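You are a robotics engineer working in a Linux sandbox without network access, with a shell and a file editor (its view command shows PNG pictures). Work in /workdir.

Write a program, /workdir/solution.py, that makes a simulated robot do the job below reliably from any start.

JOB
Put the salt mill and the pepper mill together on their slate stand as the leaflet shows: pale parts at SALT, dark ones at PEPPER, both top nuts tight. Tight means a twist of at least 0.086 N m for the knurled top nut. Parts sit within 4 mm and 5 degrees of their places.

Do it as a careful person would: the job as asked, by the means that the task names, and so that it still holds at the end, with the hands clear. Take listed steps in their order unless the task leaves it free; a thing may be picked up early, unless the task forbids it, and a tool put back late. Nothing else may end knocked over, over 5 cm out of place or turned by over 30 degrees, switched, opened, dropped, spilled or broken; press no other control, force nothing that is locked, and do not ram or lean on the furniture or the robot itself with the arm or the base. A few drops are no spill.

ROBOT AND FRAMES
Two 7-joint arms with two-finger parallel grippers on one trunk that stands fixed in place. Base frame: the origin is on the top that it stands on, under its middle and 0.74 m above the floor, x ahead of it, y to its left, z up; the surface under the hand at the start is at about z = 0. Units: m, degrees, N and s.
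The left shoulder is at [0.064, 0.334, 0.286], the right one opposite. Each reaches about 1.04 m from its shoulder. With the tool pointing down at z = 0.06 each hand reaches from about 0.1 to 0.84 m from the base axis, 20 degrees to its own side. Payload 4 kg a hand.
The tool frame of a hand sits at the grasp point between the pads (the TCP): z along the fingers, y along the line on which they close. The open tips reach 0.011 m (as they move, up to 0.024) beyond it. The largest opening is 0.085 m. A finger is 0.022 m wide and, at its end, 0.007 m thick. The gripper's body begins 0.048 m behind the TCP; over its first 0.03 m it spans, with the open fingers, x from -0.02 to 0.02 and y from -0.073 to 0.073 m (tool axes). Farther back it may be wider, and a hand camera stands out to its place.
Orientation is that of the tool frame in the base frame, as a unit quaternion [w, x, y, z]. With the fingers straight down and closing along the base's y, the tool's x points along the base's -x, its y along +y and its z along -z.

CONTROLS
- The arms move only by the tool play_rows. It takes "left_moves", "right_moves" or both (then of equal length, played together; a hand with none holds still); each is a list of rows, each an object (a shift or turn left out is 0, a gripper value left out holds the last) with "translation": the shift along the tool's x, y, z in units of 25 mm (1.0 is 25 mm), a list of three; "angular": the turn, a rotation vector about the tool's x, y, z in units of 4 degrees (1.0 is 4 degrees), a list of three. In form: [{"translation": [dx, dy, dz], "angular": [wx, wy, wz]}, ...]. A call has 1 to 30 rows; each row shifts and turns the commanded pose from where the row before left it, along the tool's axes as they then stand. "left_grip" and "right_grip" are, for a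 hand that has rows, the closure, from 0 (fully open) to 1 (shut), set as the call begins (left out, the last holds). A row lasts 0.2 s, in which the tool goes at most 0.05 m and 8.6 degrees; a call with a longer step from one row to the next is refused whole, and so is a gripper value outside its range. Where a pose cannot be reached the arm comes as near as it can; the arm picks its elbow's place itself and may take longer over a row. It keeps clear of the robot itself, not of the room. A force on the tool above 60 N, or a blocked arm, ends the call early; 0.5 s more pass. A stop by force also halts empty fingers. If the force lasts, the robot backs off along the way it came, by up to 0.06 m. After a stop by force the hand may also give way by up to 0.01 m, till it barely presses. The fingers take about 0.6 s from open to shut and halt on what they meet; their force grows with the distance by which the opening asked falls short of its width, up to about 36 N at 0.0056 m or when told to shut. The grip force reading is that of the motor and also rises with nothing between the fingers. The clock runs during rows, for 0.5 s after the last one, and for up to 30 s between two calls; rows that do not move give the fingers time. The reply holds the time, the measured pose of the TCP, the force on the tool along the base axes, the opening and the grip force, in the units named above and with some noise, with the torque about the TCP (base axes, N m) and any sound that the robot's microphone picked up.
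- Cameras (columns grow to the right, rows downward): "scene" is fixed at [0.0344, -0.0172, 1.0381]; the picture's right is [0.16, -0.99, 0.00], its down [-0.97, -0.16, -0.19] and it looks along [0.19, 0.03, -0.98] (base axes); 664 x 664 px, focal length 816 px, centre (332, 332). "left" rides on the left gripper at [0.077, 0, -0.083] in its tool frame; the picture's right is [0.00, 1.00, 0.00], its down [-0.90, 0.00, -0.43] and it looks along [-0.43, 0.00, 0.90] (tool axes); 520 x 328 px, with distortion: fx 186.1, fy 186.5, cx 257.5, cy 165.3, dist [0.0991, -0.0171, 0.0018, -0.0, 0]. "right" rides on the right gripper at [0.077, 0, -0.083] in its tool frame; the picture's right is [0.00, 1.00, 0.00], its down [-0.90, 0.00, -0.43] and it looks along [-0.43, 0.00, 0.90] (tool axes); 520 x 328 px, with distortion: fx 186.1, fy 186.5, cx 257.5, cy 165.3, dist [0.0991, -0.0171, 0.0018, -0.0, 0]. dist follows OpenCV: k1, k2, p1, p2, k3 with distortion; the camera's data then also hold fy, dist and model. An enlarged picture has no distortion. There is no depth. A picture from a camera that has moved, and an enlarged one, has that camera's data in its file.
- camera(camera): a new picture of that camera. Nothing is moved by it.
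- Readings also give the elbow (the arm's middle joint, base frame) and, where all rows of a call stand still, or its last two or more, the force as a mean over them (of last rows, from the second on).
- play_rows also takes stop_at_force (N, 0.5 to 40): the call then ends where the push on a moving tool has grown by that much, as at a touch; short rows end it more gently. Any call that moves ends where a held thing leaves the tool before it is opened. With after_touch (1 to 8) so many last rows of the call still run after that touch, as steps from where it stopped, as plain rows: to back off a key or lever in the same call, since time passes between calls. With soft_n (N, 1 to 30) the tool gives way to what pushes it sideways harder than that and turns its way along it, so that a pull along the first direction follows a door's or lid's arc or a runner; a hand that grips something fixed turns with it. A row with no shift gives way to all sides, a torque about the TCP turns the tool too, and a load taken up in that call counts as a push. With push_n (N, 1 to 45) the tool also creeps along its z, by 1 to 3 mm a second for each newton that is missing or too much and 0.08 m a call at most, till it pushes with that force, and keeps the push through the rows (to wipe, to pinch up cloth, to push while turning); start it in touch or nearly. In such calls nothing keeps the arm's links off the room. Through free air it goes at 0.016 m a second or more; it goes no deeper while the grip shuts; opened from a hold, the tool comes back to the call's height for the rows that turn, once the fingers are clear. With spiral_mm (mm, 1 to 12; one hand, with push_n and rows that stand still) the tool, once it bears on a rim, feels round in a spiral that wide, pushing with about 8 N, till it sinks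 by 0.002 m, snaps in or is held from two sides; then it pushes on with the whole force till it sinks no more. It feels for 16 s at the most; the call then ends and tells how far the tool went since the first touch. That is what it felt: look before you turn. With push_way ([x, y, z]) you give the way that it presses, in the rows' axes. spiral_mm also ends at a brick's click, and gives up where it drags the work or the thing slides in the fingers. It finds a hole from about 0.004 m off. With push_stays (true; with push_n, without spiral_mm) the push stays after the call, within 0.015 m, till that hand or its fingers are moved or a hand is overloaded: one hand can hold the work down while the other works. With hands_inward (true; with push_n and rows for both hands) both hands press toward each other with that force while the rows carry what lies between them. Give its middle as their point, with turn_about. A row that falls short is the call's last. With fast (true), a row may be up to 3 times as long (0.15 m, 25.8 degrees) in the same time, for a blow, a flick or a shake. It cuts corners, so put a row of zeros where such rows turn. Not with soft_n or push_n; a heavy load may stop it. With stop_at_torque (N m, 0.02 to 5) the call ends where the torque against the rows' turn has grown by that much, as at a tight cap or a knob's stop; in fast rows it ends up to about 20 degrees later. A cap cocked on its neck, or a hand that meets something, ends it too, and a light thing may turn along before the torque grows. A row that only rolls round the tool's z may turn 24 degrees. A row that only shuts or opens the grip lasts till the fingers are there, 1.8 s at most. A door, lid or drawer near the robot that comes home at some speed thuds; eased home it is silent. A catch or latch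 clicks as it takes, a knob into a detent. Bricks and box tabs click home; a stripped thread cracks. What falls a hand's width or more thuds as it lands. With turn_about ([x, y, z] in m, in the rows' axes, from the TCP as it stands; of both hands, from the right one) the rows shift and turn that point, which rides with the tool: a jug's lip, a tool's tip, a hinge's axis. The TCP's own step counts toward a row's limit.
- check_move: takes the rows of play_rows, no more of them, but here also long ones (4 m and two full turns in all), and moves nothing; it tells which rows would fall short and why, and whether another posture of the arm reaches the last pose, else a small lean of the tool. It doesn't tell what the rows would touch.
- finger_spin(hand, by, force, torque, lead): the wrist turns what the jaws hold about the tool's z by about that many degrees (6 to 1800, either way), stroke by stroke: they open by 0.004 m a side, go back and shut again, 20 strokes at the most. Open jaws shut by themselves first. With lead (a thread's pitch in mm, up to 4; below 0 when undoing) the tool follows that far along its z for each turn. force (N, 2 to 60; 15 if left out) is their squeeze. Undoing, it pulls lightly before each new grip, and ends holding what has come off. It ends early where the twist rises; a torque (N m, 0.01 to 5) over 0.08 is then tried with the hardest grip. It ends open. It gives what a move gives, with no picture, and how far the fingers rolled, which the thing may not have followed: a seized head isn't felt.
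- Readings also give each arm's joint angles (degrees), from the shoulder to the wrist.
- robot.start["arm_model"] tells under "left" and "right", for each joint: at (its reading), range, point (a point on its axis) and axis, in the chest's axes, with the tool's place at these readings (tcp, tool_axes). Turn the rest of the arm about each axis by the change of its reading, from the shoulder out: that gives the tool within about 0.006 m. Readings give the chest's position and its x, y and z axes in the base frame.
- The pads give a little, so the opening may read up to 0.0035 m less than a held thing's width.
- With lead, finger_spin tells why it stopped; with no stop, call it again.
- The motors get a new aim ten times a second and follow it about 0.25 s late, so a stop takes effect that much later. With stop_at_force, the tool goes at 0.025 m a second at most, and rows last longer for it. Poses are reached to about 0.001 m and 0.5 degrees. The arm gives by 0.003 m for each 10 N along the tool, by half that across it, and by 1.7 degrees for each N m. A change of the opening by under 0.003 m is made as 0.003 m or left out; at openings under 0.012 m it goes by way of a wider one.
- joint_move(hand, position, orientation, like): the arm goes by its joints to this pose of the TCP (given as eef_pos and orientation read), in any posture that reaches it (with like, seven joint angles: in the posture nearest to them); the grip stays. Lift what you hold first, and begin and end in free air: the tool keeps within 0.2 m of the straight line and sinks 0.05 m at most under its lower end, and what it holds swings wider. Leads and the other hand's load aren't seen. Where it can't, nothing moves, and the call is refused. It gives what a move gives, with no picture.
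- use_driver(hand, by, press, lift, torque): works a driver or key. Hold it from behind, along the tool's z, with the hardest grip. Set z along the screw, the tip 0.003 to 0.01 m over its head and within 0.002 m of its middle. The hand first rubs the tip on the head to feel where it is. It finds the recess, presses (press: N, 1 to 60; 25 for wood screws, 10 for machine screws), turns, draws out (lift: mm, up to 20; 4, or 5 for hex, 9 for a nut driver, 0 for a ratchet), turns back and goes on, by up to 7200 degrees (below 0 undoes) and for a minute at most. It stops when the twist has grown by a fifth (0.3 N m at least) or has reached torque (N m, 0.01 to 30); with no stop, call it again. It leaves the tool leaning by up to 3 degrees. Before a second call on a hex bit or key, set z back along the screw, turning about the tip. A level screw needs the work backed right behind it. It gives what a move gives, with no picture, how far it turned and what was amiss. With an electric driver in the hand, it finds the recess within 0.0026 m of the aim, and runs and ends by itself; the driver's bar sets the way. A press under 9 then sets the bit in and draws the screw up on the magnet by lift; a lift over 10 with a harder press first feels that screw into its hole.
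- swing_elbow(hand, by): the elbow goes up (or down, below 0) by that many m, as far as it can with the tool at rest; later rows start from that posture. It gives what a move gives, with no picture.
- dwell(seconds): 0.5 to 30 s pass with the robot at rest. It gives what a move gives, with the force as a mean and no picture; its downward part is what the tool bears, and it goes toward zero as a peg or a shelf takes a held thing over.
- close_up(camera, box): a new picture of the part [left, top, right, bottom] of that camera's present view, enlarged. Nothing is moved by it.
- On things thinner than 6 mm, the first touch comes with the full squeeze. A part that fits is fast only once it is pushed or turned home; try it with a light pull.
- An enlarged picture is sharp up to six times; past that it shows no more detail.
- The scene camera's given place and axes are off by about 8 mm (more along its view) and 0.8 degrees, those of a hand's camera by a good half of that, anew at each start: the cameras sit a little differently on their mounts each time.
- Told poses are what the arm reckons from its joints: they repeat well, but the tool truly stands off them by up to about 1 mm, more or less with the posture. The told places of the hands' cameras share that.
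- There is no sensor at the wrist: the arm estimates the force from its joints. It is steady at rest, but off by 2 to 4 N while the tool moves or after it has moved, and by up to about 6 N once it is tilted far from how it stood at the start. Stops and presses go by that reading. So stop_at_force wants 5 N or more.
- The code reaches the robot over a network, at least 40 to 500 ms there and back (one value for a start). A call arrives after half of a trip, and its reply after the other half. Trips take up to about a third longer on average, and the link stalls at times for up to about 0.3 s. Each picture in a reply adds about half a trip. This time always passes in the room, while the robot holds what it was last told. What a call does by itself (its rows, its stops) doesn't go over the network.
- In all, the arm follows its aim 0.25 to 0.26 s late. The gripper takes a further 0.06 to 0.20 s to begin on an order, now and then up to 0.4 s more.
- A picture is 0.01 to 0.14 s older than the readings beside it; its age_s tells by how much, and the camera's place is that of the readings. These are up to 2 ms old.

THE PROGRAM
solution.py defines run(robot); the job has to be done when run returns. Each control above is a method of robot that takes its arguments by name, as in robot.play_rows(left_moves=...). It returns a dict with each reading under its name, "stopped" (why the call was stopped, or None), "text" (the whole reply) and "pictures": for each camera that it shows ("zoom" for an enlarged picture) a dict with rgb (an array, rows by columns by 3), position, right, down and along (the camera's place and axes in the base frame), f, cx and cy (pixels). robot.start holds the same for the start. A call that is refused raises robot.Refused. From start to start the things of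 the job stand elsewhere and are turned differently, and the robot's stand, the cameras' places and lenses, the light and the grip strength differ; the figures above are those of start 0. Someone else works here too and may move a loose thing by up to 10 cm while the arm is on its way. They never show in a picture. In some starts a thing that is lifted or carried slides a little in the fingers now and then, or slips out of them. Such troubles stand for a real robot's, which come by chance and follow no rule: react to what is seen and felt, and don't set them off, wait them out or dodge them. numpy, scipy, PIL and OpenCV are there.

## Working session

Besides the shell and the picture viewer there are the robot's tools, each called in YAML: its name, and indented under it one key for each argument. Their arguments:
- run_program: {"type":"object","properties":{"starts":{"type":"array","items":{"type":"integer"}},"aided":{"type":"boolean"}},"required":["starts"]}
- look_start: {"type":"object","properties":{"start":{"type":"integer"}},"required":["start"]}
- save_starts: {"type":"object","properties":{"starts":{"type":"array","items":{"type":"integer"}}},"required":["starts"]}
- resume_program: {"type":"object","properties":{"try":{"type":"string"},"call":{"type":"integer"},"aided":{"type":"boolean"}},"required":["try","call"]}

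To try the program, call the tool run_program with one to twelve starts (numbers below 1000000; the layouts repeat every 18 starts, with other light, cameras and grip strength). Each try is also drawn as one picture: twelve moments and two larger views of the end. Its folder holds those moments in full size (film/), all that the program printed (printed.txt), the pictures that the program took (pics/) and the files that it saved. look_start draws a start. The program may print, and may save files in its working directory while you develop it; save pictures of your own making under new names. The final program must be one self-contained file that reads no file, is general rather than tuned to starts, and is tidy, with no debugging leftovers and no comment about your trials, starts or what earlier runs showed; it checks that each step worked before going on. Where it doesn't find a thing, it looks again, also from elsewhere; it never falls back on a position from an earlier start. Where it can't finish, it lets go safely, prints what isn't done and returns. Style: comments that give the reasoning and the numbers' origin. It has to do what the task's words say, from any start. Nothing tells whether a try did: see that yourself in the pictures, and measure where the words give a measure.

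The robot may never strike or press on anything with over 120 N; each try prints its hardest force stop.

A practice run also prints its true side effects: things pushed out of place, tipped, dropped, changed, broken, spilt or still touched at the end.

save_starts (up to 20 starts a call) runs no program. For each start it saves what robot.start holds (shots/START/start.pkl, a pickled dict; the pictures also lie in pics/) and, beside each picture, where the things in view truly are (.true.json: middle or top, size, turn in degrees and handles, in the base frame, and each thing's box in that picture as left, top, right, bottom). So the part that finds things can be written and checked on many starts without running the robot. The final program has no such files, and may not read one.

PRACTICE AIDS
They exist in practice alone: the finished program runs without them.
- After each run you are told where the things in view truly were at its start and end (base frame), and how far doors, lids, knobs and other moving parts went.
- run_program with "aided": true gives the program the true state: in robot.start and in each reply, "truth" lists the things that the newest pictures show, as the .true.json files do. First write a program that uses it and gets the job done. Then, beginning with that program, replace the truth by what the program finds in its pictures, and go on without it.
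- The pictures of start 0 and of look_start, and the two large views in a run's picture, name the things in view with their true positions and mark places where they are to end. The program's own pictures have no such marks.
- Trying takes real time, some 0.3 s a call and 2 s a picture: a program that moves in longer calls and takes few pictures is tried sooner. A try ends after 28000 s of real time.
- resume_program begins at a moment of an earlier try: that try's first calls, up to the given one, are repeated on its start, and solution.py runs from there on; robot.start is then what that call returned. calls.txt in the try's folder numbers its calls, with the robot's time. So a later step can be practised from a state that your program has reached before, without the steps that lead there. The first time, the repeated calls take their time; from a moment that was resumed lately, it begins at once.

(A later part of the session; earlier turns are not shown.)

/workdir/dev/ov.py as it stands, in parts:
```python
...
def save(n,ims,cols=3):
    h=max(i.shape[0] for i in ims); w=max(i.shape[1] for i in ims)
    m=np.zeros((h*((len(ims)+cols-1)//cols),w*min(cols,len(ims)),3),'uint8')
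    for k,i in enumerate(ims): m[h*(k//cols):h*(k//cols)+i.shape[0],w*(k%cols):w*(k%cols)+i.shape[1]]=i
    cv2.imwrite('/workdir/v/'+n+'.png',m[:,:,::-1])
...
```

```bash
cd /workdir/dev; cat src/60_vision.py src/65_scan.py
```

```text
# ---------------------------------------------------------------- pictures

FINE = 16           # slopes are kept as whole numbers, in sixteenths of the picture's grain
CLEAN = 0.0028      # the grain of a good picture's colour slopes; a poor camera in dim light has four times as much


def told_pose(picture):
    axes = np.column_stack([picture["right"], picture["down"], picture["along"]])
    return Pose(picture["position"], Rotation.from_matrix(axes).as_matrix())


def mounted(told, error):
    """A camera's true pose from its told one and the error of its mount (shift and turn in its own axes)."""
    return told.carrying(Pose(error[:3], turn(error[3:])))


def tones(rgb):
    """Logarithms make contrast the same in light and shade; the two colour ratios ignore shadows altogether."""
    red, green, blue = np.moveaxis(np.log(rgb.astype(np.float32) + 12), -1, 0)
    return np.stack([(red + 2 * green + blue) / 4, red - green, green - blue], -1)


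def slopes_of(rgb, blur):
    """The slopes of the tones to the right and downward, and their grain: their size where all is plain."""
    smooth = cv2.GaussianBlur(tones(rgb), (0, 0), blur)
    slopes = [cv2.Sobel(smooth, cv2.CV_32F, *way) / 8 for way in ((1, 0), (0, 1))]
    return slopes, np.maximum(np.median(np.hypot(*slopes), (0, 1)), 0.002)


class View:
    """An enlarged picture (these have no distortion) with its camera."""

    def __init__(self, picture, told, error, target):
        self.told, self.camera = told, mounted(told, error)
        self.distance = max(self.camera.local(target)[2], 0.05)
        # The told centre counts from the picture's corner, pixel indices from the first pixel's middle.
        self.focal, self.centre = picture["f"], np.array([picture["cx"], picture["cy"]]) - 0.5
        self.size = np.array(picture["rgb"].shape[1::-1])
        self.screen = np.full(self.size[::-1], np.inf, np.float32)      # depth of what is known to block the view
        self.rgb = picture["rgb"]
        # A grainy picture is smoothed more; what grain is left is made up for by averaging along the contours.
        self.blur = 0.9 * float(np.clip(slopes_of(self.rgb, 0.9)[1][2] / CLEAN, 1, 5)) ** 0.35
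        slopes, grain = slopes_of(self.rgb, self.blur)
        self.graininess = max(1.2 * grain[2] / CLEAN, 1)
        self.slopes = [np.rint(FINE * slope / grain).astype(np.int16) for slope in slopes]
        self.maps = {}                  # kept by `edge_maps`, and shared with the view's copies

    def project(self, points, camera=None):
        seen = (camera or self.camera).local(points)
        return self.centre + self.focal * seen[..., :2] / np.maximum(seen[..., 2:], 1e-3)

    def scale(self, point):
        """Pixels a metre at that point."""
        return self.focal / max(self.camera.local(point)[2], 0.02)

    def behind(self, solids):
        """The same view, knowing that these solids hide what lies beyond them."""
        view = copy.copy(self)
        view.screen = np.full_like(self.screen, np.inf)
        rim = heading(np.arange(0, 360, 30.0)) @ self.camera.frame.T
        for solid in sorted(solids, key=lambda solid: -self.camera.local(solid.centre)[2]):
            points = (solid.corners()[:, None] + (solid.skin + 0.001) * rim).reshape(-1, 3)
            points = points[self.camera.local(points)[:, 2] > 0.03]
            if len(points):
                hull = cv2.convexHull(np.clip(self.project(points), -2e4, 2e4).astype(np.int32))
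                cv2.fillConvexPoly(view.screen, hull, float(self.camera.local(solid.centre)[2]))
        np.minimum(view.screen, self.screen, out=view.screen)
        return view

    def shows(self, points):
        """Which points lie in the picture with nothing known in front of them."""
        pixels = self.project(points)
        inside = ((pixels > 3) & (pixels < self.size - 4)).all(-1)
        column, row = np.moveaxis((pixels * inside[..., None]).astype(int), -1, 0)
        return inside & (self.camera.local(points)[..., 2] < self.screen[row, column])

    @staticmethod
    def sample(image, pixels):
        pixels = np.asarray(pixels, np.float32)
        return cv2.remap(image, pixels[..., 0], pixels[..., 1], cv2.INTER_LINEAR, borderMode=cv2.BORDER_REPLICATE)

    def brightness(self, points):
        """The logarithm of the brightness at those of the points that show."""
        column, row = np.rint(self.project(points[self.shows(points)])).astype(int).T
        return tones(self.rgb[row, column])[:, 0]

    def normals(self, points, tangents):
        along = unit(self.project(points + 1e-4 * tangents) - self.project(points))
        return along[:, ::-1] * [1, -1]

    def across(self, pixels, normals, reach):
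        """The slopes along and across each normal, in units of the grain, from -reach to reach pixels along it."""
        line = pixels[:, None] + np.arange(-reach, reach + 1)[:, None] * normals[:, None]
        right, down = (self.sample(slope, line) / np.float32(FINE) for slope in self.slopes)
        x, y = normals.T[:, :, None, None].astype(np.float32)
        return right * x + down * y, right * y - down * x


def edge_credit(strength):
    """0 for what grain alone gives (up to 2.5), nearing 1 for any clear edge."""
    over = np.maximum(strength - 2.5, 0)
    return over / (over + 2.5)


class Trace:
    """A shape's contour at one pose in one view, and the picture's edges across it."""

    def __init__(self, view, shape, pose, spacing=0.002):
        spacing = max(spacing, 2.5 / view.scale(pose.origin))
        points, tangents = shape.contour(pose.local(view.camera.origin), spacing)
        seen = view.shows(pose.place(points))
        # Any two lines pass for a thin shaft, so the wide part of a thing is also judged by itself.
        wide = length(points[:, :2]) > shape.radius / 4
        self.view, self.points, self.wide = view, points[seen], wide[seen]
        self.share = min(seen.sum() / max(len(seen), 1), self.wide.sum() / max(wide.sum(), 1))
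        self.pixels = view.project(pose.place(self.points))
        self.normals = view.normals(pose.place(self.points), tangents[seen] @ pose.frame.T)
        depths = view.camera.local(pose.place(self.points))[:, 2:]
        apart = cdist(self.pixels, self.pixels) * depths / (spacing * view.focal)
        # Rims seen edge-on crowd their points onto one line, which must count only once.
        self.weights = 1 / np.exp(-2.5 * np.square(np.minimum(apart, 3))).sum(1)
        # Each point is averaged with two neighbours to either side on its own line.
        order = np.abs(np.arange(len(apart)) - np.arange(len(apart))[:, None])
        beside = (order <= 2) & (apart <= 1.5 * order) & (self.normals @ self.normals.T > 0.7)
        count = np.maximum(beside.sum(1, keepdims=True), 1)
        self.mixing = (beside * np.minimum(np.sqrt(count), view.graininess) / count).astype(np.float32)

    def offsets(self, pose, camera=None):
        """How far, in pixels along its normal, each point lies from here with the thing at another pose."""
        return np.sum((self.view.project(pose.place(self.points), camera) - self.pixels) * self.normals, 1)

    def ridges(self, reach):
        """Credit for each crest of edge strength along the normals, zero between the crests."""
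        square, skew = (np.square(np.tensordot(self.mixing, slope, 1)).sum(2)
                        for slope in self.view.across(self.pixels, self.normals, reach + 1))
        strength = np.sqrt(np.maximum(square - 3 * skew, 0))
        middle = strength[:, 1:-1]
        return edge_credit(middle) * ((middle >= strength[:, :-2]) & (middle > strength[:, 2:])), strength

    def nearest_edges(self, reach=4):
        """For each point the offset of the likeliest edge, to a fraction of a pixel, and its credit."""
        credit, strength = self.ridges(reach)
        places, rows = np.arange(-reach, reach + 1), np.arange(len(credit))
        best = np.argmax((credit > 0) * strength[:, 1:-1] * np.exp(-np.square(places / (0.6 * reach))), 1)
        before, at, after = (strength[rows, best + k] for k in range(3))
        fraction = np.clip((after - before) / (2 * (2 * at - before - after) + 1e-6), -0.5, 0.5)
        return places[best] + fraction, credit[rows, best]


def fit(views, shape, pose, freedoms, pivot=0.0, tries=2500):
    """The pose near `pose` at which the shape's contour lies best on the edges in all views.

    `freedoms` are rows of (shift, turn) that span how far the pose may be off. Returns the pose, the share of the
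    visible contour that has an edge under it, and the share of the contour that is visible in the best view.
    """
    freedoms, random = np.array(freedoms, float), np.random.default_rng(0)

    def posed(x):
        return pose.moved(*np.split(x @ freedoms, 2), pivot)

    def linear(x):
        traces = [Trace(view, shape, posed(x)) for view in views]
        traces = [trace for trace in traces if len(trace.points) >= 8]
        slopes = [np.column_stack([trace.offsets(posed(x + 0.01 * way)) / 0.01 for way in np.eye(len(x))])
                  for trace in traces]
        return traces, slopes

    # First by trial over the whole span, which stray edges cannot trap, in ever smaller spans.
    x, span = np.zeros(len(freedoms)), 1.0
    while True:
        traces, slopes = linear(x)
        if not traces:
            return pose, 0.0, 0.0
        slope = np.vstack(slopes)
        reach = int(min(span * np.abs(slope).sum(1).max(), 90)) + 2
        blur = max(1.0, span * np.sqrt(np.square(slope).sum(1).mean()) / tries ** (1 / len(x)))
        credit = np.vstack([trace.ridges(reach)[0] for trace in traces])
        credit = np.max([np.roll(credit, k, 1) * np.exp(-0.5 * (k / blur) ** 2)
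                         for k in range(-int(2 * blur), int(2 * blur) + 1)], 0)
        trials = np.vstack([0 * x, random.uniform(-span, span, (tries, len(x)))])
        columns = np.clip(np.rint(trials @ slope.T).astype(int) + reach, 0, 2 * reach)
        weights = np.hstack([trace.weights for trace in traces])
        scores = credit[np.arange(len(credit)), columns] @ weights / weights.sum()
        scores -= 0.02 * np.square(x + trials).mean(1)
        x, span = x + trials[np.argmax(scores)], span * 0.4
        if blur <= 1.0:
            break
    # Then by least squares on the nearest edges.
    for reach in (4, 3, 3):
        traces, slopes = linear(x)
        if not traces:
            return pose, 0.0, 0.0
        slope = np.vstack(slopes)
        offset, credit = np.hstack([trace.nearest_edges(reach) for trace in traces])
        step = 0 * x
        for _ in range(4):
            weight = credit / (1 + np.square((offset - slope @ step) / 0.8))
            step = np.linalg.solve(slope.T @ (weight[:, None] * slope) + 4 * np.eye(len(x)),
                                   slope.T @ (weight * offset) - 4 * x)
        x = x + step
    # The sections are good to about 0.3 mm, the edges to the width of the smoothing.
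    allowed = np.hstack([np.full(len(trace.points), trace.view.blur + 0.0003 * trace.view.scale(pose.origin))
                         for trace in traces])
    agree = np.minimum(1, 1.5 * credit) * np.exp(-0.5 * np.square((offset - slope @ step) / allowed))
    weights, wide = np.hstack([(trace.weights, trace.wide) for trace in traces])
    match = min(np.average(agree, weights=weights), np.average(agree, weights=weights * wide) if wide.sum() > 30 else 1)
    return posed(x), match, max(trace.share for trace in traces)


def shifts(*ways):
    return [np.append(way, np.zeros(3)) for way in ways]


def twists(*ways):
    return [np.append(np.zeros(3), np.radians(way)) for way in ways]


def on_table(reach):
    return shifts([reach, 0, 0], [0, reach, 0])


def anywhere(reach):
    return shifts(*reach * np.eye(3))


def tipped(pose, angle):
    return twists(angle * pose.frame[:, 0], angle * pose.frame[:, 1])


def shade(views, shape, pose):
    """The logarithm of how much brighter the part is than the table round it."""
    shades = []
    for view in views:
        spots = (pose.place(shape.surface(pose.local(view.camera.origin))),
                 pose.origin * [1, 1, 0] + (shape.radius + 0.025) * heading(np.arange(0, 360, 10.0)))
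        part, table = map(view.brightness, spots)
        if min(len(part), len(table)) > 10:
            shades.append(np.median(part) - np.median(table))
    return np.median(shades) if shades else 0.0


def foot_scores(view, pose):
    """How well each turn from 0 to 89 degrees of the spindle's square foot explains a view of it from the side.

    Three upright edges show: both sides, and the nearest corner with its two bevel lines. The faces between are plain.
    """
    eye = pose.local(view.camera.origin)
    toward = unit(eye * [1, 1, 0])
    side, across = np.cross(UP, toward), np.arange(-140, 141) / 1e4
    band = across[:, None] * side + np.linspace(0.002, 0.005, 9)[:, None, None] * UP
    profile = view.sample(tones(view.rgb), view.project(pose.place(band))).mean(0)
    slope = length(np.gradient(cv2.GaussianBlur(profile, (1, 13), 0, sigmaY=2), axis=0))
    credit = slope / (slope + 0.01)
    # The foot is 14 mm square with 0.6 mm bevels: eight corners, 9.4 mm from its middle.
    corners = 0.0094 * heading(np.arange(90.0)[:, None] + (np.arange(45, 360, 90)[:, None] + [-2.6, 2.6]).ravel())
    at = corners @ side / (1 - corners @ toward / length(eye))
    edges = np.column_stack([at.min(1), np.take_along_axis(at, np.argsort(corners @ toward, 1)[:, -2:], 1), at.max(1)])
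    faces = edges[:, :1] + np.linspace(0, 1, 60) * (edges[:, 3:] - edges[:, :1])
    plain = np.abs(faces[:, :, None] - edges[:, None]).min(2) > 0.001
    offsets = np.arange(-15, 16)[:, None, None] / 1e4
    scores = np.interp(edges + offsets, across, credit).mean(2)
    scores -= (np.interp(faces + offsets, across, credit) * plain).max(2) / 2
    return (scores - 0.1 * np.square(offsets[..., 0] / 0.0015)).max(0)


def calibrate(views, pose, error, doubt):
    """The error of one camera's mount and the stand's pose that best explain that camera's views of the stand.

    `doubt` is how far, in metres, the stand may lie from `pose`. Returns both and the number of views that agree.
    """
    spread = np.repeat([0.008, 0.015, doubt, min(doubt, 0.002), 4 * doubt], [3, 3, 2, 1, 1])
    x, used = np.append(error, np.zeros(4)), []

    def stand(x):
        return pose.moved(x[6:9], x[9] * UP)

    for reach in (0.02, 0.005, 0.002):
        used = []
        for view in views:
            view.camera = mounted(view.told, x[:6])
            seen, match, share = fit([view], STAND, stand(x), anywhere(reach) + twists(200 * reach * UP))
            if match > 0.5 and share > 0.4:
                trace = Trace(view, STAND, seen)
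                used.append((trace, *trace.nearest_edges(3)))

        def misses(x):
            pixels = [(trace.offsets(stand(x), mounted(trace.view.told, x[:6])) - offset) * credit
                      for trace, offset, credit in used]
            return np.concatenate([x / spread] + pixels)

        x = least_squares(misses, x, loss="soft_l1", x_scale=spread).x
    for view in views:
        view.camera = mounted(view.told, x[:6])
    return x[:6], stand(x), len(used)


# ---------------------------------------------------------------- searching pictures for a shape

@functools.lru_cache(maxsize=None)
def outlines(shape):
    """48 points of the contour and their directions, seen from the shape's xz plane at 0, 4 ... 180 degrees off z."""
    table = []
    for angle in np.radians(np.arange(0.1, 181, 4)):
        eye = 0.4 * np.array([np.sin(angle), 0, np.cos(angle)]) + shape.height / 2 * UP
        contour = np.array(shape.contour(eye, 0.001))
        table.append(contour[:, np.linspace(0, contour.shape[1] - 1, 48).astype(int)])
    return np.array(table, np.float32)


def edge_maps(view, step):
    """The view's edges, and for twelve directions how near (in percent) each pixel lies to an edge that runs so."""
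    if view.maps.get("step") != step:
        channel = np.argmax(np.hypot(*view.slopes), 2)[..., None]
        right, down = (np.take_along_axis(slope, channel, 2)[..., 0] for slope in view.slopes)
        crest = cv2.Canny(right, down, 3 * FINE, 5 * FINE, L2gradient=True) > 0
        runs = np.degrees(np.arctan2(right, -down))
        apart = np.array([distance_to(crest & (np.abs(wrap(runs - way, 180)) < 16)) for way in range(0, 180, 15)])
        # Trial poses lie `step` apart, so an edge counts from nearly that far. What clutter alone gives is taken off.
        blur = float(0.6 * step * view.focal / view.distance)
        near = np.exp(-0.5 * np.square(np.minimum(apart / blur, 6)))
        near -= cv2.GaussianBlur(near.mean(0), (0, 0), 4 * blur)
        view.maps.update(step=step, edges=(crest, np.rint(100 * near).astype(np.int8)))
    return view.maps["edges"]


def distance_to(mask):
    return cv2.distanceTransform((~mask).astype(np.uint8), cv2.DIST_L2, 3)


def rate(view, near, shape, origins, frames, stride):
    """For many poses at once: the summed nearness of the outline to edges, and the share of it that shows."""
    camera, table = view.camera, outlines(shape)[:, :, ::stride]
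    origins = camera.local(origins).astype(np.float32)
    frames = (camera.frame.T @ frames).astype(np.float32)
    if isinstance(shape, Turned):
        axis = frames[:, :, 2]
        eye = -origins - shape.height / 2 * axis
        side = unit(np.cross(axis, eye))
        frames = np.stack([np.cross(side, axis), side, axis], -1).astype(np.float32)
        table = table[np.rint(angle_between(axis, eye) / 4).astype(int)]
    else:
        table = table[:1]
    x, y, z = np.moveaxis(frames @ np.swapaxes(table[:, 0], 1, 2) + origins[:, :, None], 1, 0)
    u, v, w = np.moveaxis(frames @ np.swapaxes(table[:, 1], 1, 2), 1, 0)
    z = np.maximum(z, 0.01)
    direction = np.rint(np.arctan2(v * z - y * w, u * z - x * w) * (12 / np.pi)).astype(int) % 12
    column, row = (np.rint(float(middle) + view.focal * a / z).astype(int) for middle, a in zip(view.centre, (x, y)))
    shows = (column >= 0) & (column < view.size[0]) & (row >= 0) & (row < view.size[1])
    column, row = column * shows, row * shows
    shows &= z < view.screen[row, column]
    return (near[direction, row, column] * shows).mean(1) / 100, shows.mean(1)


def scan(views, shape, spots, step, rests, count):
    """The likeliest poses, 2 cm apart at least, among all `rests` put at all `spots`; as pairs of score and pose."""
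    middles, inside, busy = spots + rests[0].at(shape.height / 2), [], 0
    maps = [edge_maps(view, step) for view in views]
    for view, (crest, _) in zip(views, maps):
        pixels, depth = view.project(middles), view.camera.local(middles)[:, 2]
        reach = shape.radius * view.focal / np.maximum(depth, 0.05)
        nearest = np.clip(pixels, 0, view.size - 1).astype(int)
        inside.append(length(pixels - nearest) < reach)
        # Bare table need not be searched: a thing has edges within its radius in most views that could show it.
        gaps = distance_to(crest & np.isinf(view.screen))[nearest[:, 1], nearest[:, 0]]
        busy = busy + view.shows(middles) * ((gaps < reach + 3) - 0.4)
    worth = np.flatnonzero((busy > 0) | (spots[:, 2] > 0))
    spot, rest = (a.ravel() for a in np.meshgrid(worth, np.arange(len(rests)), indexing="ij"))
    offsets, frames = stacked(rests)
    # A quarter of the outline sorts out most poses; the rest get all of it.
    for stride, keep in ((4, 3000), (1, 1000)):
        credit, share = np.zeros((2, len(spot)))
        for view, (_, near), within in zip(views, maps, inside):
            chosen = np.flatnonzero(within[spot])
            for batch in np.array_split(chosen, len(chosen) // 4000 + 1):
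                origins = spots[spot[batch]] + offsets[rest[batch]]
                gain, shows = rate(view, near, shape, origins, frames[rest[batch]], stride)
                credit[batch] += gain
                share[batch] += shows
        scores = credit / (share + 0.5)
        best = np.argsort(-scores)[:keep]
        spot, rest, scores = spot[best], rest[best], scores[best]
    found = []
    while len(spot) and len(found) < count:
        found.append((scores[0], Pose(spots[spot[0]] + offsets[rest[0]], frames[rest[0]])))
        apart = length(spots[spot] - spots[spot[0]]) > 0.02
        spot, rest, scores = spot[apart], rest[apart], scores[apart]
    return found


def best_first(pairs):
    return sorted(pairs, key=lambda pair: -pair[0])


def likely_poses(views, shape, spots, step, count):
    """A part's likeliest poses at these spots, lying any way, fitted to the views; as pairs of match and pose."""
    # Turning by this angle moves its ends by about two steps.
    angle, found = min(30, np.degrees(2.3 * step / shape.extent)), []
    for tilt in np.linspace(0, shape.tilt, 2 * int(shape.tilt / angle / 2 + 0.8) + 1):
        yaws = np.linspace(0, 360, int(360 / angle * np.sin(np.radians(tilt))) + 1, endpoint=False)
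        found += scan(views, shape, spots, step, [shape.resting(tilt, yaw) for yaw in yaws], count)
    fitted = [fit(views, shape, pose, anywhere(1.2 * step) + tipped(pose, 0.7 * angle), shape.height / 2)
              for _, pose in best_first(found)[:4 * count + 3]]
    return best_first((match * min(1, share / 0.5), pose) for pose, match, share in fitted)


def grid(low, high, step):
    """Points on the table."""
    x, y = np.meshgrid(np.arange(low[0], high[0], step), np.arange(low[1], high[1], step))
    return np.column_stack([x.ravel(), y.ravel(), np.zeros(x.size)])
```

```bash
cd /workdir/dev; sed -i 's/# First by trial over the whole span/# First by random samples of the whole span/; s/\btrials\b/samples/g' src/60_vision.py; sed -i 's/# Trial poses lie `step` apart/# The poses lie `step` apart/' src/65_scan.py; grep -n -i "trial\|samples" src/*.py; python3 build.py -; (timeout 500 python3 f3.py 3 7 | cut -c1-250); python3 build.py; awk 'length>120{print FILENAME": "FNR}' ../solution.py; python3 -c "import ast;ast.parse(open('/workdir/solution.py').read())"; md5sum ../solution.py; cp ../solution.py /tmp/final_v1.py; tail -22 ../solution.py
```

```text
src/60_vision.py:168:    # First by random samples of the whole span, which stray edges cannot trap, in ever smaller spans.
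src/60_vision.py:180:        samples = np.vstack([0 * x, random.uniform(-span, span, (tries, len(x)))])
src/60_vision.py:181:        columns = np.clip(np.rint(samples @ slope.T).astype(int) + reach, 0, 2 * reach)
src/60_vision.py:184:        scores -= 0.02 * np.square(x + samples).mean(1)
src/60_vision.py:185:        x, span = x + samples[np.argmax(scores)], span * 0.4
3 313 524 18 sp:r0 sp:r-10 gr:r-25 gr:l-25 ba:l0 ba:r0 dr:l0 dr:r0 he:r0 he:l-30 to:l0 to:r0 []
7 318 539 19 sp:r-10 sp:r20 gr:r-25 gr:l-25 ba:l0 ba:r0 dr:l0 dr:r0 he:r0 he:l-20 to:l0 to:r0 []
bc9fcb9ea599c5cea6a1989ca15c8781  ../solution.py
    def undone(self):
        return [f"{shape.name} of the {mill} mill" for shape in PARTS for mill in MILLS
                if all(part.mill != mill for part in self.parts(shape))]

    def finish(self):
        for step in (self.let_go, lambda: self.park("left"), lambda: self.park("right")):
            with contextlib.suppress(Trouble):
                step()


def run(robot):
    job = Assembler(robot)
    try:
        job.assemble()
    except Trouble as why:
        print(f"Stopped: {why}.")
    job.finish()
    undone = job.undone()
    if undone:
        print("Not done: " + ", ".join(undone) + ".")
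    else:
        print("Both mills are put together, with their top nuts tight.")
```

run_program:
  starts: [100,101,102,103,104,105]

```text
start 100: the program ran to its end; ended at 1540 s after 599 calls; force stops 0; side effects: none; picture: runs/030_start100/film.png
truly, at the start (base frame, m): mill spindle middle [0.41, 0.149, 0.069], turned -25.0 degrees; salt grinding ring middle [0.46, -0.178, 0.007], turned 90.0 degrees; salt mill barrel middle [0.36, -0.296, 0.046], turned -70.0 degrees; drive plate middle [0.455, -0.017, 0.006], turned -50.0 degrees; salt mill head middle [0.201, -0.257, 0.02], turned -71.0 degrees; mill spindle middle [0.218, -0.34, 0.069], turned 13.0 degrees; pepper grinding ring middle [0.343, 0.023, 0.007], turned 40.0 degrees; pepper mill barrel middle [0.36, -0.211, 0.046], turned -93.0 degrees; drive plate middle [0.155, -0.145, 0.006], turned 137.0 degrees; pepper mill head middle [0.032, 0.116, 0.02], turned -81.0 degrees; knurled top nut middle [0.157, 0.197, 0.009], turned 18.0 degrees; knurled top nut middle [0.294, -0.263, 0.009], turned 92.0 degrees; leaflet middle [0.608, -0.071, 0.133], turned -90.0 degrees; spindle block middle [0.373, -0.09, 0.009], turned -90.0 degrees; slate mill stand middle [0.248, -0.09, 0.018], turned -90.0 degrees
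truly, at the end (base frame, m): mill spindle middle [0.256, -0.035, 0.098], turned -3.0 degrees; salt grinding ring middle [0.257, -0.034, 0.046], turned 87.0 degrees; salt mill barrel middle [0.257, -0.034, 0.072], turned -14.0 degrees; drive plate middle [0.257, -0.035, 0.12], turned -54.0 degrees; salt mill head middle [0.257, -0.035, 0.138], turned -74.0 degrees; pepper grinding ring middle [0.257, -0.146, 0.046], turned 37.0 degrees; pepper mill barrel middle [0.257, -0.146, 0.072], turned -110.0 degrees; pepper mill head middle [0.256, -0.145, 0.138], turned -84.0 degrees; knurled top nut middle [0.256, -0.035, 0.166], turned -11.0 degrees; knurled top nut middle [0.256, -0.145, 0.166], turned 57.0 degrees; star face plate middle [0.348, -0.548, 0.01], turned -54.0 degrees
pepper mill, top nut: the top nut is no longer where it was; looking again
Both mills are put together, with their top nuts tight.

start 101: the program ran to its end; ended at 1341 s after 505 calls; force stops 0; side effects: none; picture: runs/030_start101/film.png
truly, at the start (base frame, m): mill spindle middle [0.467, 0.003, 0.069], turned 68.0 degrees; salt grinding ring middle [0.427, -0.228, 0.007], turned 100.0 degrees; salt mill barrel middle [0.295, 0.235, 0.046], turned 65.0 degrees; drive plate middle [0.45, 0.101, 0.006], turned 47.0 degrees; salt mill head middle [0.181, -0.196, 0.02], turned -175.0 degrees; mill spindle middle [0.354, -0.176, 0.069], turned -69.0 degrees; pepper grinding ring middle [0.157, 0.061, 0.007], turned -23.0 degrees; pepper mill barrel middle [0.306, -0.265, 0.046], turned 172.0 degrees; drive plate middle [0.144, -0.273, 0.006], turned 47.0 degrees; pepper mill head middle [0.136, 0.243, 0.02], turned -10.0 degrees; knurled top nut middle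 [0.229, -0.284, 0.009], turned -125.0 degrees; leaflet middle [0.613, -0.097, 0.133], turned -90.0 degrees; spindle block middle [0.373, -0.04, 0.009], turned -90.0 degrees; slate mill stand middle [0.248, -0.04, 0.018], turned -90.0 degrees
truly, at the end (base frame, m): mill spindle middle [0.256, 0.015, 0.098], turned 87.0 degrees; salt mill barrel middle [0.256, 0.016, 0.072], turned 58.0 degrees; drive plate middle [0.256, 0.015, 0.12], turned 38.0 degrees; salt mill head middle [0.257, 0.015, 0.138], turned -179.0 degrees; pepper mill barrel middle [0.257, -0.096, 0.072], turned -123.0 degrees; pepper mill head middle [0.257, -0.095, 0.138], turned 20.0 degrees; knurled top nut middle [0.256, 0.015, 0.166], turned -101.0 degrees; knurled top nut middle [0.256, -0.095, 0.166], turned -161.0 degrees; star face plate middle [0.348, -0.497, 0.01], turned -54.0 degrees
Both mills are put together, with their top nuts tight.

start 102: the program ran to its end; ended at 2152 s after 985 calls; force stops 0; side effects: none; picture: runs/030_start102/film.png
truly, at the start (base frame, m): mill spindle middle [0.103, 0.046, 0.069], turned 135.0 degrees; salt grinding ring middle [0.139, -0.136, 0.007], turned 70.0 degrees; salt mill barrel middle [0.328, 0.149, 0.046], turned 21.0 degrees; drive plate middle [0.189, 0.061, 0.006], turned 160.0 degrees; salt mill head middle [0.467, -0.063, 0.02], turned 80.0 degrees; mill spindle middle [0.473, -0.176, 0.069], turned 57.0 degrees; pepper grinding ring middle [0.064, -0.203, 0.007], turned 71.0 degrees; pepper mill barrel middle [0.289, -0.318, 0.046], turned 126.0 degrees; drive plate middle [0.254, 0.049, 0.006], turned 85.0 degrees; pepper mill head middle [0.237, 0.173, 0.02], turned 18.0 degrees; knurled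 top nut middle [0.383, 0.058, 0.009], turned -143.0 degrees; knurled top nut middle [0.328, -0.225, 0.009], turned -40.0 degrees; leaflet middle [0.624, -0.098, 0.133], turned -89.0 degrees; spindle block middle [0.373, -0.09, 0.009], turned -90.0 degrees; slate mill stand middle [0.248, -0.09, 0.018], turned -90.0 degrees
truly, at the end (base frame, m): mill spindle middle [0.256, -0.035, 0.098], turned -178.0 degrees; salt grinding ring middle [0.255, -0.036, 0.047], turned 70.0 degrees; salt mill barrel middle [0.43, -0.27, 0.046], turned 179.0 degrees; drive plate middle [0.189, 0.061, 0.006], turned 160.0 degrees; salt mill head middle [0.467, -0.063, 0.02], turned 80.0 degrees; mill spindle middle [0.256, -0.145, 0.098], turned 89.0 degrees; pepper grinding ring middle [0.256, -0.145, 0.047], turned 42.0 degrees; pepper mill barrel middle [0.289, -0.318, 0.046], turned 126.0 degrees; drive plate middle [0.255, 0.051, 0.006], turned 86.0 degrees; pepper mill head middle [0.237, 0.173, 0.02], turned 18.0 degrees; knurled top nut middle [0.385, 0.057, 0.009], turned -144.0 degrees; knurled top nut middle [0.328, -0.225, 0.009], turned -40.0 degrees; star face plate middle [0.348, -0.548, 0.01], turned -54.0 degrees
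pepper mill, grinding ring: stopped in row 6 (right hand): the held thing left the tool; the commanded pose is now the measured one; looking again
salt mill, barrel: stopped in row 5 (left hand): the held thing left the tool; the commanded pose is now the measured one; looking again
salt mill, barrel: the barrel is not in the fingers; looking again
salt mill, barrel: there is no free way; looking again
salt mill, barrel: there is no free way; looking again
salt mill, barrel: stopped in row 5 (right hand): the held thing left the tool; the commanded pose is now the measured one; looking again
Stopped: the barrel could not be fitted.
Not done: barrel of the salt mill, barrel of the pepper mill, drive plate of the salt mill, drive plate of the pepper mill, head of the salt mill, head of the pepper mill, top nut of the salt mill, top nut of the pepper mill.

start 103: the program ran to its end; ended at 1311 s after 505 calls; force stops 0; side effects: none; picture: runs/030_start103/film.png
truly, at the start (base frame, m): mill spindle middle [0.367, -0.193, 0.069], turned 69.0 degrees; salt grinding ring middle [0.139, -0.151, 0.007], turned 180.0 degrees; salt mill barrel middle [0.374, 0.089, 0.046], turned 21.0 degrees; drive plate middle [0.087, 0.175, 0.006], turned -61.0 degrees; salt mill head middle [0.324, -0.329, 0.02], turned 75.0 degrees; mill spindle middle [0.229, -0.237, 0.069], turned -59.0 degrees; pepper grinding ring middle [0.235, 0.065, 0.007], turned 118.0 degrees; pepper mill barrel middle [0.417, -0.32, 0.046], turned -131.0 degrees; drive plate middle [0.123, 0.016, 0.006], turned 128.0 degrees; pepper mill head middle [0.293, 0.185, 0.02], turned -40.0 degrees; knurled top nut middle [0.293, 0.071, 0.009], turned -69.0 degrees; knurled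 top nut middle [0.393, -0.245, 0.009], turned 165.0 degrees; leaflet middle [0.572, -0.091, 0.133], turned -90.0 degrees; spindle block middle [0.373, -0.09, 0.009], turned -90.0 degrees; slate mill stand middle [0.248, -0.09, 0.018], turned -90.0 degrees
truly, at the end (base frame, m): salt mill barrel middle [0.255, -0.034, 0.072], turned 3.0 degrees; salt mill head middle [0.256, -0.035, 0.138], turned 75.0 degrees; pepper mill barrel middle [0.256, -0.146, 0.072], turned -136.0 degrees; pepper mill head middle [0.256, -0.145, 0.138], turned -44.0 degrees; knurled top nut middle [0.256, -0.035, 0.166], turned -98.0 degrees; knurled top nut middle [0.256, -0.145, 0.166], turned 135.0 degrees; star face plate middle [0.348, -0.547, 0.01], turned -54.0 degrees
Both mills are put together, with their top nuts tight.

start 104: the program ran to its end; ended at 1853 s after 582 calls; force stops 0; side effects: none; picture: runs/030_start104/film.png
truly, at the start (base frame, m): mill spindle middle [0.52, -0.108, 0.045], turned -89.0 degrees; salt grinding ring middle [0.358, -0.224, 0.007], turned -79.0 degrees; salt mill barrel middle [0.411, 0.154, 0.046], turned -83.0 degrees; drive plate middle [0.217, 0.196, 0.006], turned -82.0 degrees; salt mill head middle [0.246, -0.19, 0.02], turned -117.0 degrees; mill spindle middle [0.34, -0.105, 0.069], turned -56.0 degrees; pepper grinding ring middle [0.086, 0.052, 0.007], turned -61.0 degrees; pepper mill barrel middle [0.474, 0.059, 0.046], turned -57.0 degrees; drive plate middle [0.438, -0.154, 0.006], turned 149.0 degrees; pepper mill head middle [0.136, 0.175, 0.02], turned -81.0 degrees; knurled top nut middle [0.292, 0.172, 0.009], turned 97.0 degrees; knurled top nut middle [0.434, -0.013, 0.009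], turned 68.0 degrees; leaflet middle [0.627, 0.01, 0.133], turned -90.0 degrees; spindle block middle [0.373, 0.01, 0.009], turned -90.0 degrees; slate mill stand middle [0.248, 0.01, 0.018], turned -90.0 degrees
truly, at the end (base frame, m): mill spindle middle [0.256, 0.065, 0.098], turned -3.0 degrees; salt mill barrel middle [0.256, 0.066, 0.072], turned -101.0 degrees; pepper mill barrel middle [0.256, -0.045, 0.072], turned -64.0 degrees; drive plate middle [0.256, -0.045, 0.12], turned 145.0 degrees; pepper mill head middle [0.256, -0.045, 0.138], turned -84.0 degrees; knurled top nut middle [0.256, 0.065, 0.166], turned 48.0 degrees; knurled top nut middle [0.256, -0.045, 0.166], turned 35.0 degrees; star face plate middle [0.348, -0.448, 0.01], turned -54.0 degrees
pepper mill, grinding ring: a head nearby has been moved; looking again
Both mills are put together, with their top nuts tight.

start 105: the program ran to its end; ended at 1331 s after 522 calls; force stops 0; side effects: none; picture: runs/030_start105/film.png
truly, at the start (base frame, m): mill spindle middle [0.319, 0.059, 0.069], turned 165.0 degrees; salt grinding ring middle [0.146, -0.196, 0.007], turned -2.0 degrees; salt mill barrel middle [0.419, -0.227, 0.046], turned 50.0 degrees; drive plate middle [0.054, 0.085, 0.006], turned 16.0 degrees; salt mill head middle [0.32, -0.29, 0.02], turned 78.0 degrees; mill spindle middle [0.451, 0.058, 0.069], turned -13.0 degrees; pepper grinding ring middle [0.459, -0.122, 0.007], turned -34.0 degrees; pepper mill barrel middle [0.237, -0.278, 0.046], turned -166.0 degrees; drive plate middle [0.084, -0.096, 0.006], turned 1.0 degrees; pepper mill head middle [0.192, 0.223, 0.02], turned -164.0 degrees; knurled top nut middle [0.456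, -0.321, 0.009], turned 177.0 degrees; leaflet middle [0.619, -0.112, 0.133], turned -93.0 degrees; spindle block middle [0.373, -0.09, 0.009], turned -90.0 degrees; slate mill stand middle [0.248, -0.09, 0.018], turned -90.0 degrees
truly, at the end (base frame, m): mill spindle middle [0.256, -0.145, 0.098], turned 177.0 degrees; salt mill barrel middle [0.257, -0.036, 0.072], turned 42.0 degrees; salt mill head middle [0.257, -0.035, 0.138], turned 135.0 degrees; mill spindle middle [0.256, -0.035, 0.098], turned -3.0 degrees; pepper grinding ring middle [0.255, -0.145, 0.046], turned -99.0 degrees; pepper mill barrel middle [0.255, -0.145, 0.072], turned 129.0 degrees; pepper mill head middle [0.256, -0.145, 0.138], turned 56.0 degrees; knurled top nut middle [0.256, -0.035, 0.166], turned 83.0 degrees; knurled top nut middle [0.256, -0.145, 0.166], turned 142.0 degrees; star face plate middle [0.348, -0.548, 0.01], turned -54.0 degrees
Both mills are put together, with their top nuts tight.
```

View /workdir/runs/030_start102/film.png

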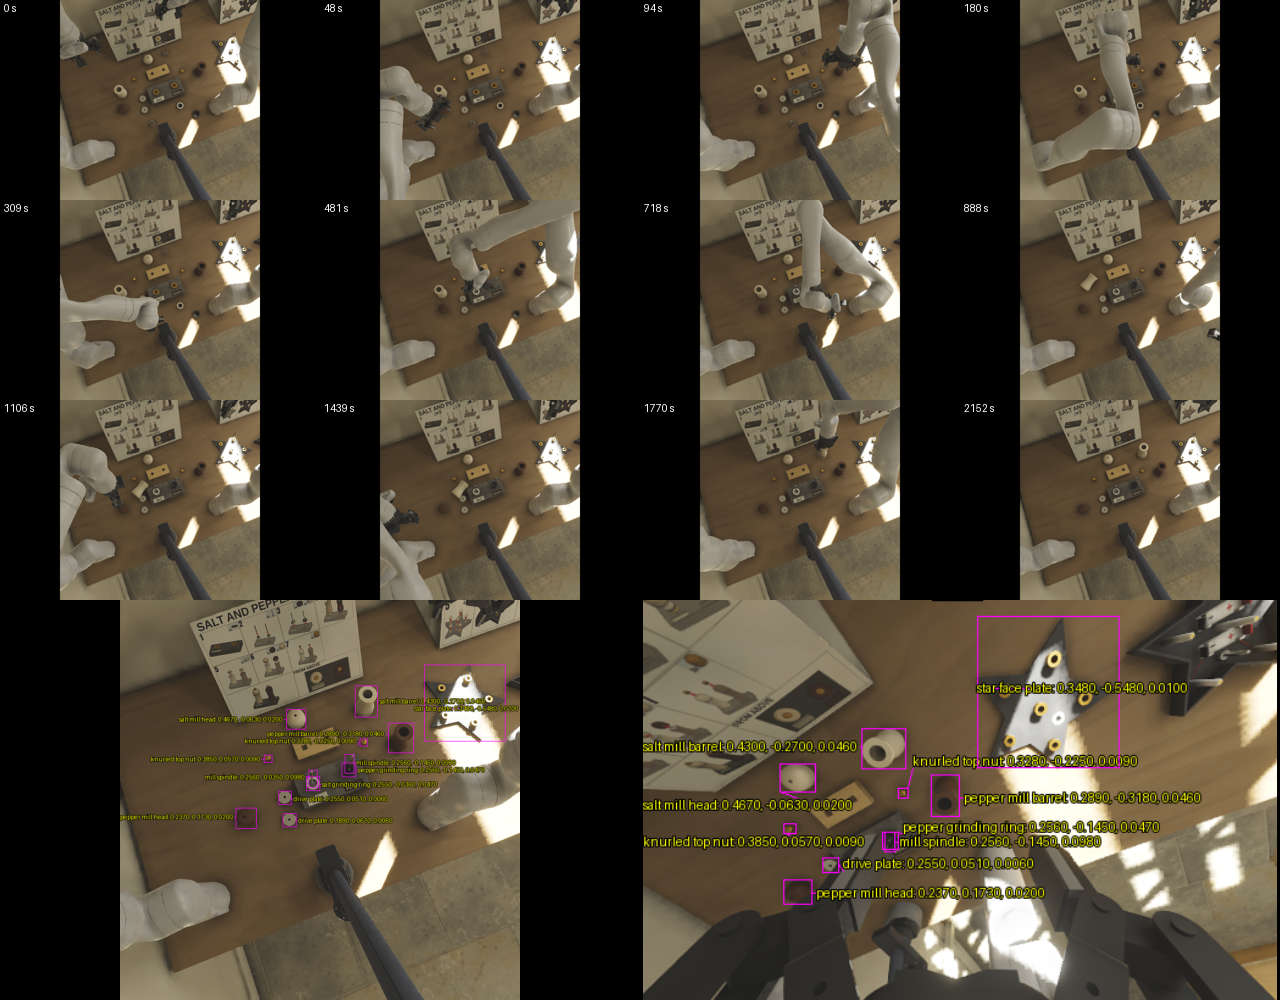

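```bash
cd /workdir/runs/030_start102; ls; ls pics | wc -l; ls film; sed -n '1,3p;500,503p' calls.txt | cut -c1-260; grep -n -i "left the tool\|refus\|stopped" calls.txt | cut -c1-200 | head -20
```

```text
calls.txt
film
film.png
pics
printed.txt
solution.py
568
00_0s.png
01_48s.png
02_94s.png
03_180s.png
04_309s.png
05_481s.png
06_718s.png
07_888s.png
08_1106s.png
09_1439s.png
10_1770s.png
11_2152s.png
1 0.9 s play_rows
2 2.7 s play_rows
3 5.2 s joint_move
500 1120.5 s close_up
501 1123.1 s joint_move
502 1123.4 s close_up
503 1125.4 s joint_move
```

```bash
cd /workdir/runs/030_start102; python3 - <<'E'
L=[l.split() for l in open('calls.txt')]
s='';prev=None;n=0;t0=0
out=[]
for l in L:
    if float(l[1])<780: continue
    c={'play_rows':'r','joint_move':'j','close_up':'C','finger_spin':'S'}.get(l[3],'?')
    if int(l[0])%20==0: s+=f'\n{l[0]} {l[1]} '
    s+=c
print(s)
E
ls pics | sed -n '1,4p;300,306p'; cat pics/$(ls pics | grep json | sed -n 150p) | cut -c1-600
```

```text
rrrjjjCjCjCjjCjjCjj
380 815.5 CjCjCjCjjCjjjCjjCjjj
400 855.1 jjCjjCjCjjjjjjCjjCjj
420 904.6 jCjCjCjCjjCjjCjjCjCj
440 964.6 CjCjCjCjjCjjrjjCCrrr
460 1038.9 rjrjjjjCjjCjjjjjjCjC
480 1085.1 jCjjCjjCjjCjCjCjjCjj
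500 1120.5 CjCjjjCjCjjjjjCjjjCj
520 1166.3 CjjCjCjCjCjjCjjjCjCj
540 1236.8 jCjjCjjrjjCjCjjjjjjC
560 1278.8 jCjCjjCjCjCjjCjCjjjC
580 1311.4 jjCjjjjjjjCjjCjCjjjj
600 1369.5 jjCjjjCjjjCjjCjjCjCr
620 1411.8 jjjjCjjCjCjCjCjjCjCj
640 1445.0 CjCjCjjjjCjjCjjjjjjC
660 1490.6 jjCjCjjCjjCjjjCjCjCj
680 1536.8 rjjCCrrrrrrrrrjjjjjC
700 1582.1 jCjjCrjCCrrrrrrrrrjC
720 1620.2 jCjjCrjCCrrrrrrrrrjC
740 1660.3 jCjjjCrjCCrrrrrrrrrj
760 1700.6 CjCjjCrjCCrrrrrrrrrj
780 1737.6 CjCjjCrjCCrrrrrrrrrj
800 1776.0 CjCjjCrjCCrrrrrjjjjC
820 1817.0 jjCjjjjjjjCjCjjCjjjC
840 1862.4 jjjCjjCjCjCjjCjjCjCj
860 1896.9 jjCjCjjCjCjCjCjCjCjC
880 1948.3 jjCrjCCrrrrrrrrrjCjj
900 1984.0 CjjCrjCCrrrrrrrrrjCj
920 2022.5 CjjCrjCCrrrrrrrrrjCj
940 2060.1 CjjjCrjCCrrrrrrrrrjC
960 2103.3 jCjjCrjCCrrrrrrrrrjC
980 2140.4 jCjjCj
000_left.json
000_left.png
000_right.json
000_right.png
523_zoom.png
526_zoom.json
526_zoom.png
533_zoom.json
533_zoom.png
535_zoom.json
535_zoom.png
{"position": [0.4877, 0.3993, 0.3921], "right": [0.8645, -0.5025, -0.0024], "down": [-0.4524, -0.7802, 0.432], "along": [-0.219, -0.3723, -0.9019], "f": 330.7, "cx": 262.3, "cy": 211.0, "age_s": 0.114}
```

```bash
cd /workdir/runs/030_start102; python3 - <<'E'
from PIL import Image, ImageDraw
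import os
ids=[454,455,554,618,684,699,701,708,719,724,728,739,742,748,808,883,886,897,966,967,979,981,984]
fs=sorted(f for f in os.listdir('pics') if f.endswith('zoom.png'))
nums=[int(f.split('_')[0]) for f in fs]
sel=[]
for i in ids:
    n=min(nums,key=lambda n:abs(n-i))
    if n not in sel: sel.append(n)
W,H=312,197
M=Image.new('RGB',(W*5,H*((len(sel)+4)//5)))
for k,n in enumerate(sel):
    im=Image.open(f'pics/{n:03d}_zoom.png').resize((W,H)); ImageDraw.Draw(im).text((3,3),str(n),fill=(255,255,0)); M.paste(im,(k%5*W,k//5*H))
M.save('/workdir/v/m.png')
E
```

```text
(no output)
```

View /workdir/v/m.png

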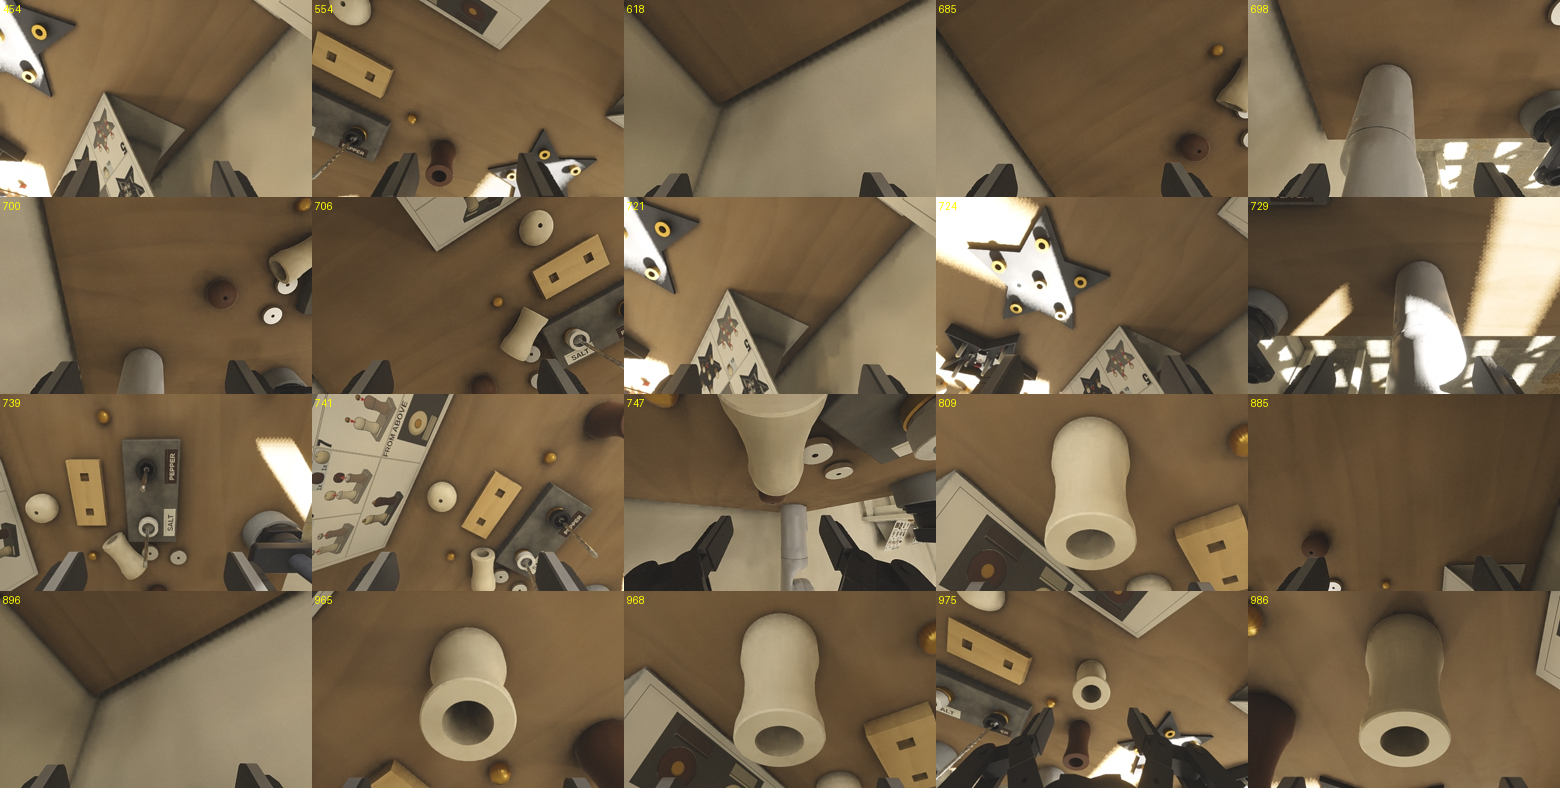

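```bash
cd /workdir/dev; cat > pm.py <<'E'
"pm.py RUN call call ...: montage of the close_ups at these call numbers of a final-build run"
import sys,os
from PIL import Image, ImageDraw
d='/workdir/runs/'+sys.argv[1]
C=[l.split() for l in open(d+'/calls.txt') if 'close_up' in l]
fs=sorted((f for f in os.listdir(d+'/pics') if f.endswith('zoom.png')),key=lambda f:int(f.split('_')[0]))
assert len(C)==len(fs),(len(C),len(fs))
sel=[]
for i in map(int,sys.argv[2:]):
    k=min(range(len(C)),key=lambda k:abs(int(C[k][0])-i))
    if k not in sel: sel.append(k)
W,H=390,246
M=Image.new('RGB',(W*4,H*((len(sel)+3)//4)))
for j,k in enumerate(sel):
    im=Image.open(d+'/pics/'+fs[k]).resize((W,H)); ImageDraw.Draw(im).text((3,3),f'{C[k][0]} {C[k][1]}s',fill=(255,255,0)); M.paste(im,(j%4*W,j//4*H))
M.save('/workdir/v/m.png')
E
python3 pm.py 030_start102 444 446 448 455 456 538 540 544 618 678 683 684; sed -n '449,464p;545,550p;618,622p;679,694p' ../runs/030_start102/calls.txt | tr '\n' ';'
```

```text
449 1006.7 s close_up;450 1021.6 s joint_move;451 1024.1 s joint_move;452 1025.3 s play_rows;453 1027.7 s joint_move;454 1029.8 s joint_move;455 1030.1 s close_up;456 1030.7 s close_up;457 1031.8 s play_rows;458 1035.2 s play_rows;459 1037.1 s play_rows;460 1038.9 s play_rows;461 1042.0 s joint_move;462 1043.6 s play_rows;463 1045.8 s joint_move;464 1047.9 s joint_move;545 1245.7 s joint_move;546 1248.1 s joint_move;547 1249.3 s play_rows;548 1251.5 s joint_move;549 1253.7 s joint_move;550 1254.0 s close_up;618 1403.5 s close_up;619 1409.0 s play_rows;620 1411.8 s joint_move;621 1414.5 s joint_move;622 1417.2 s joint_move;679 1535.9 s joint_move;680 1536.8 s play_rows;681 1539.1 s joint_move;682 1541.1 s joint_move;683 1541.4 s close_up;684 1541.9 s close_up;685 1543.1 s play_rows;686 1546.5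 s play_rows;687 1548.4 s play_rows;688 1550.2 s play_rows;689 1557.4 s play_rows;690 1560.1 s play_rows;691 1562.3 s play_rows;692 1563.7 s play_rows;693 1565.5 s play_rows;694 1568.9 s joint_move;
```

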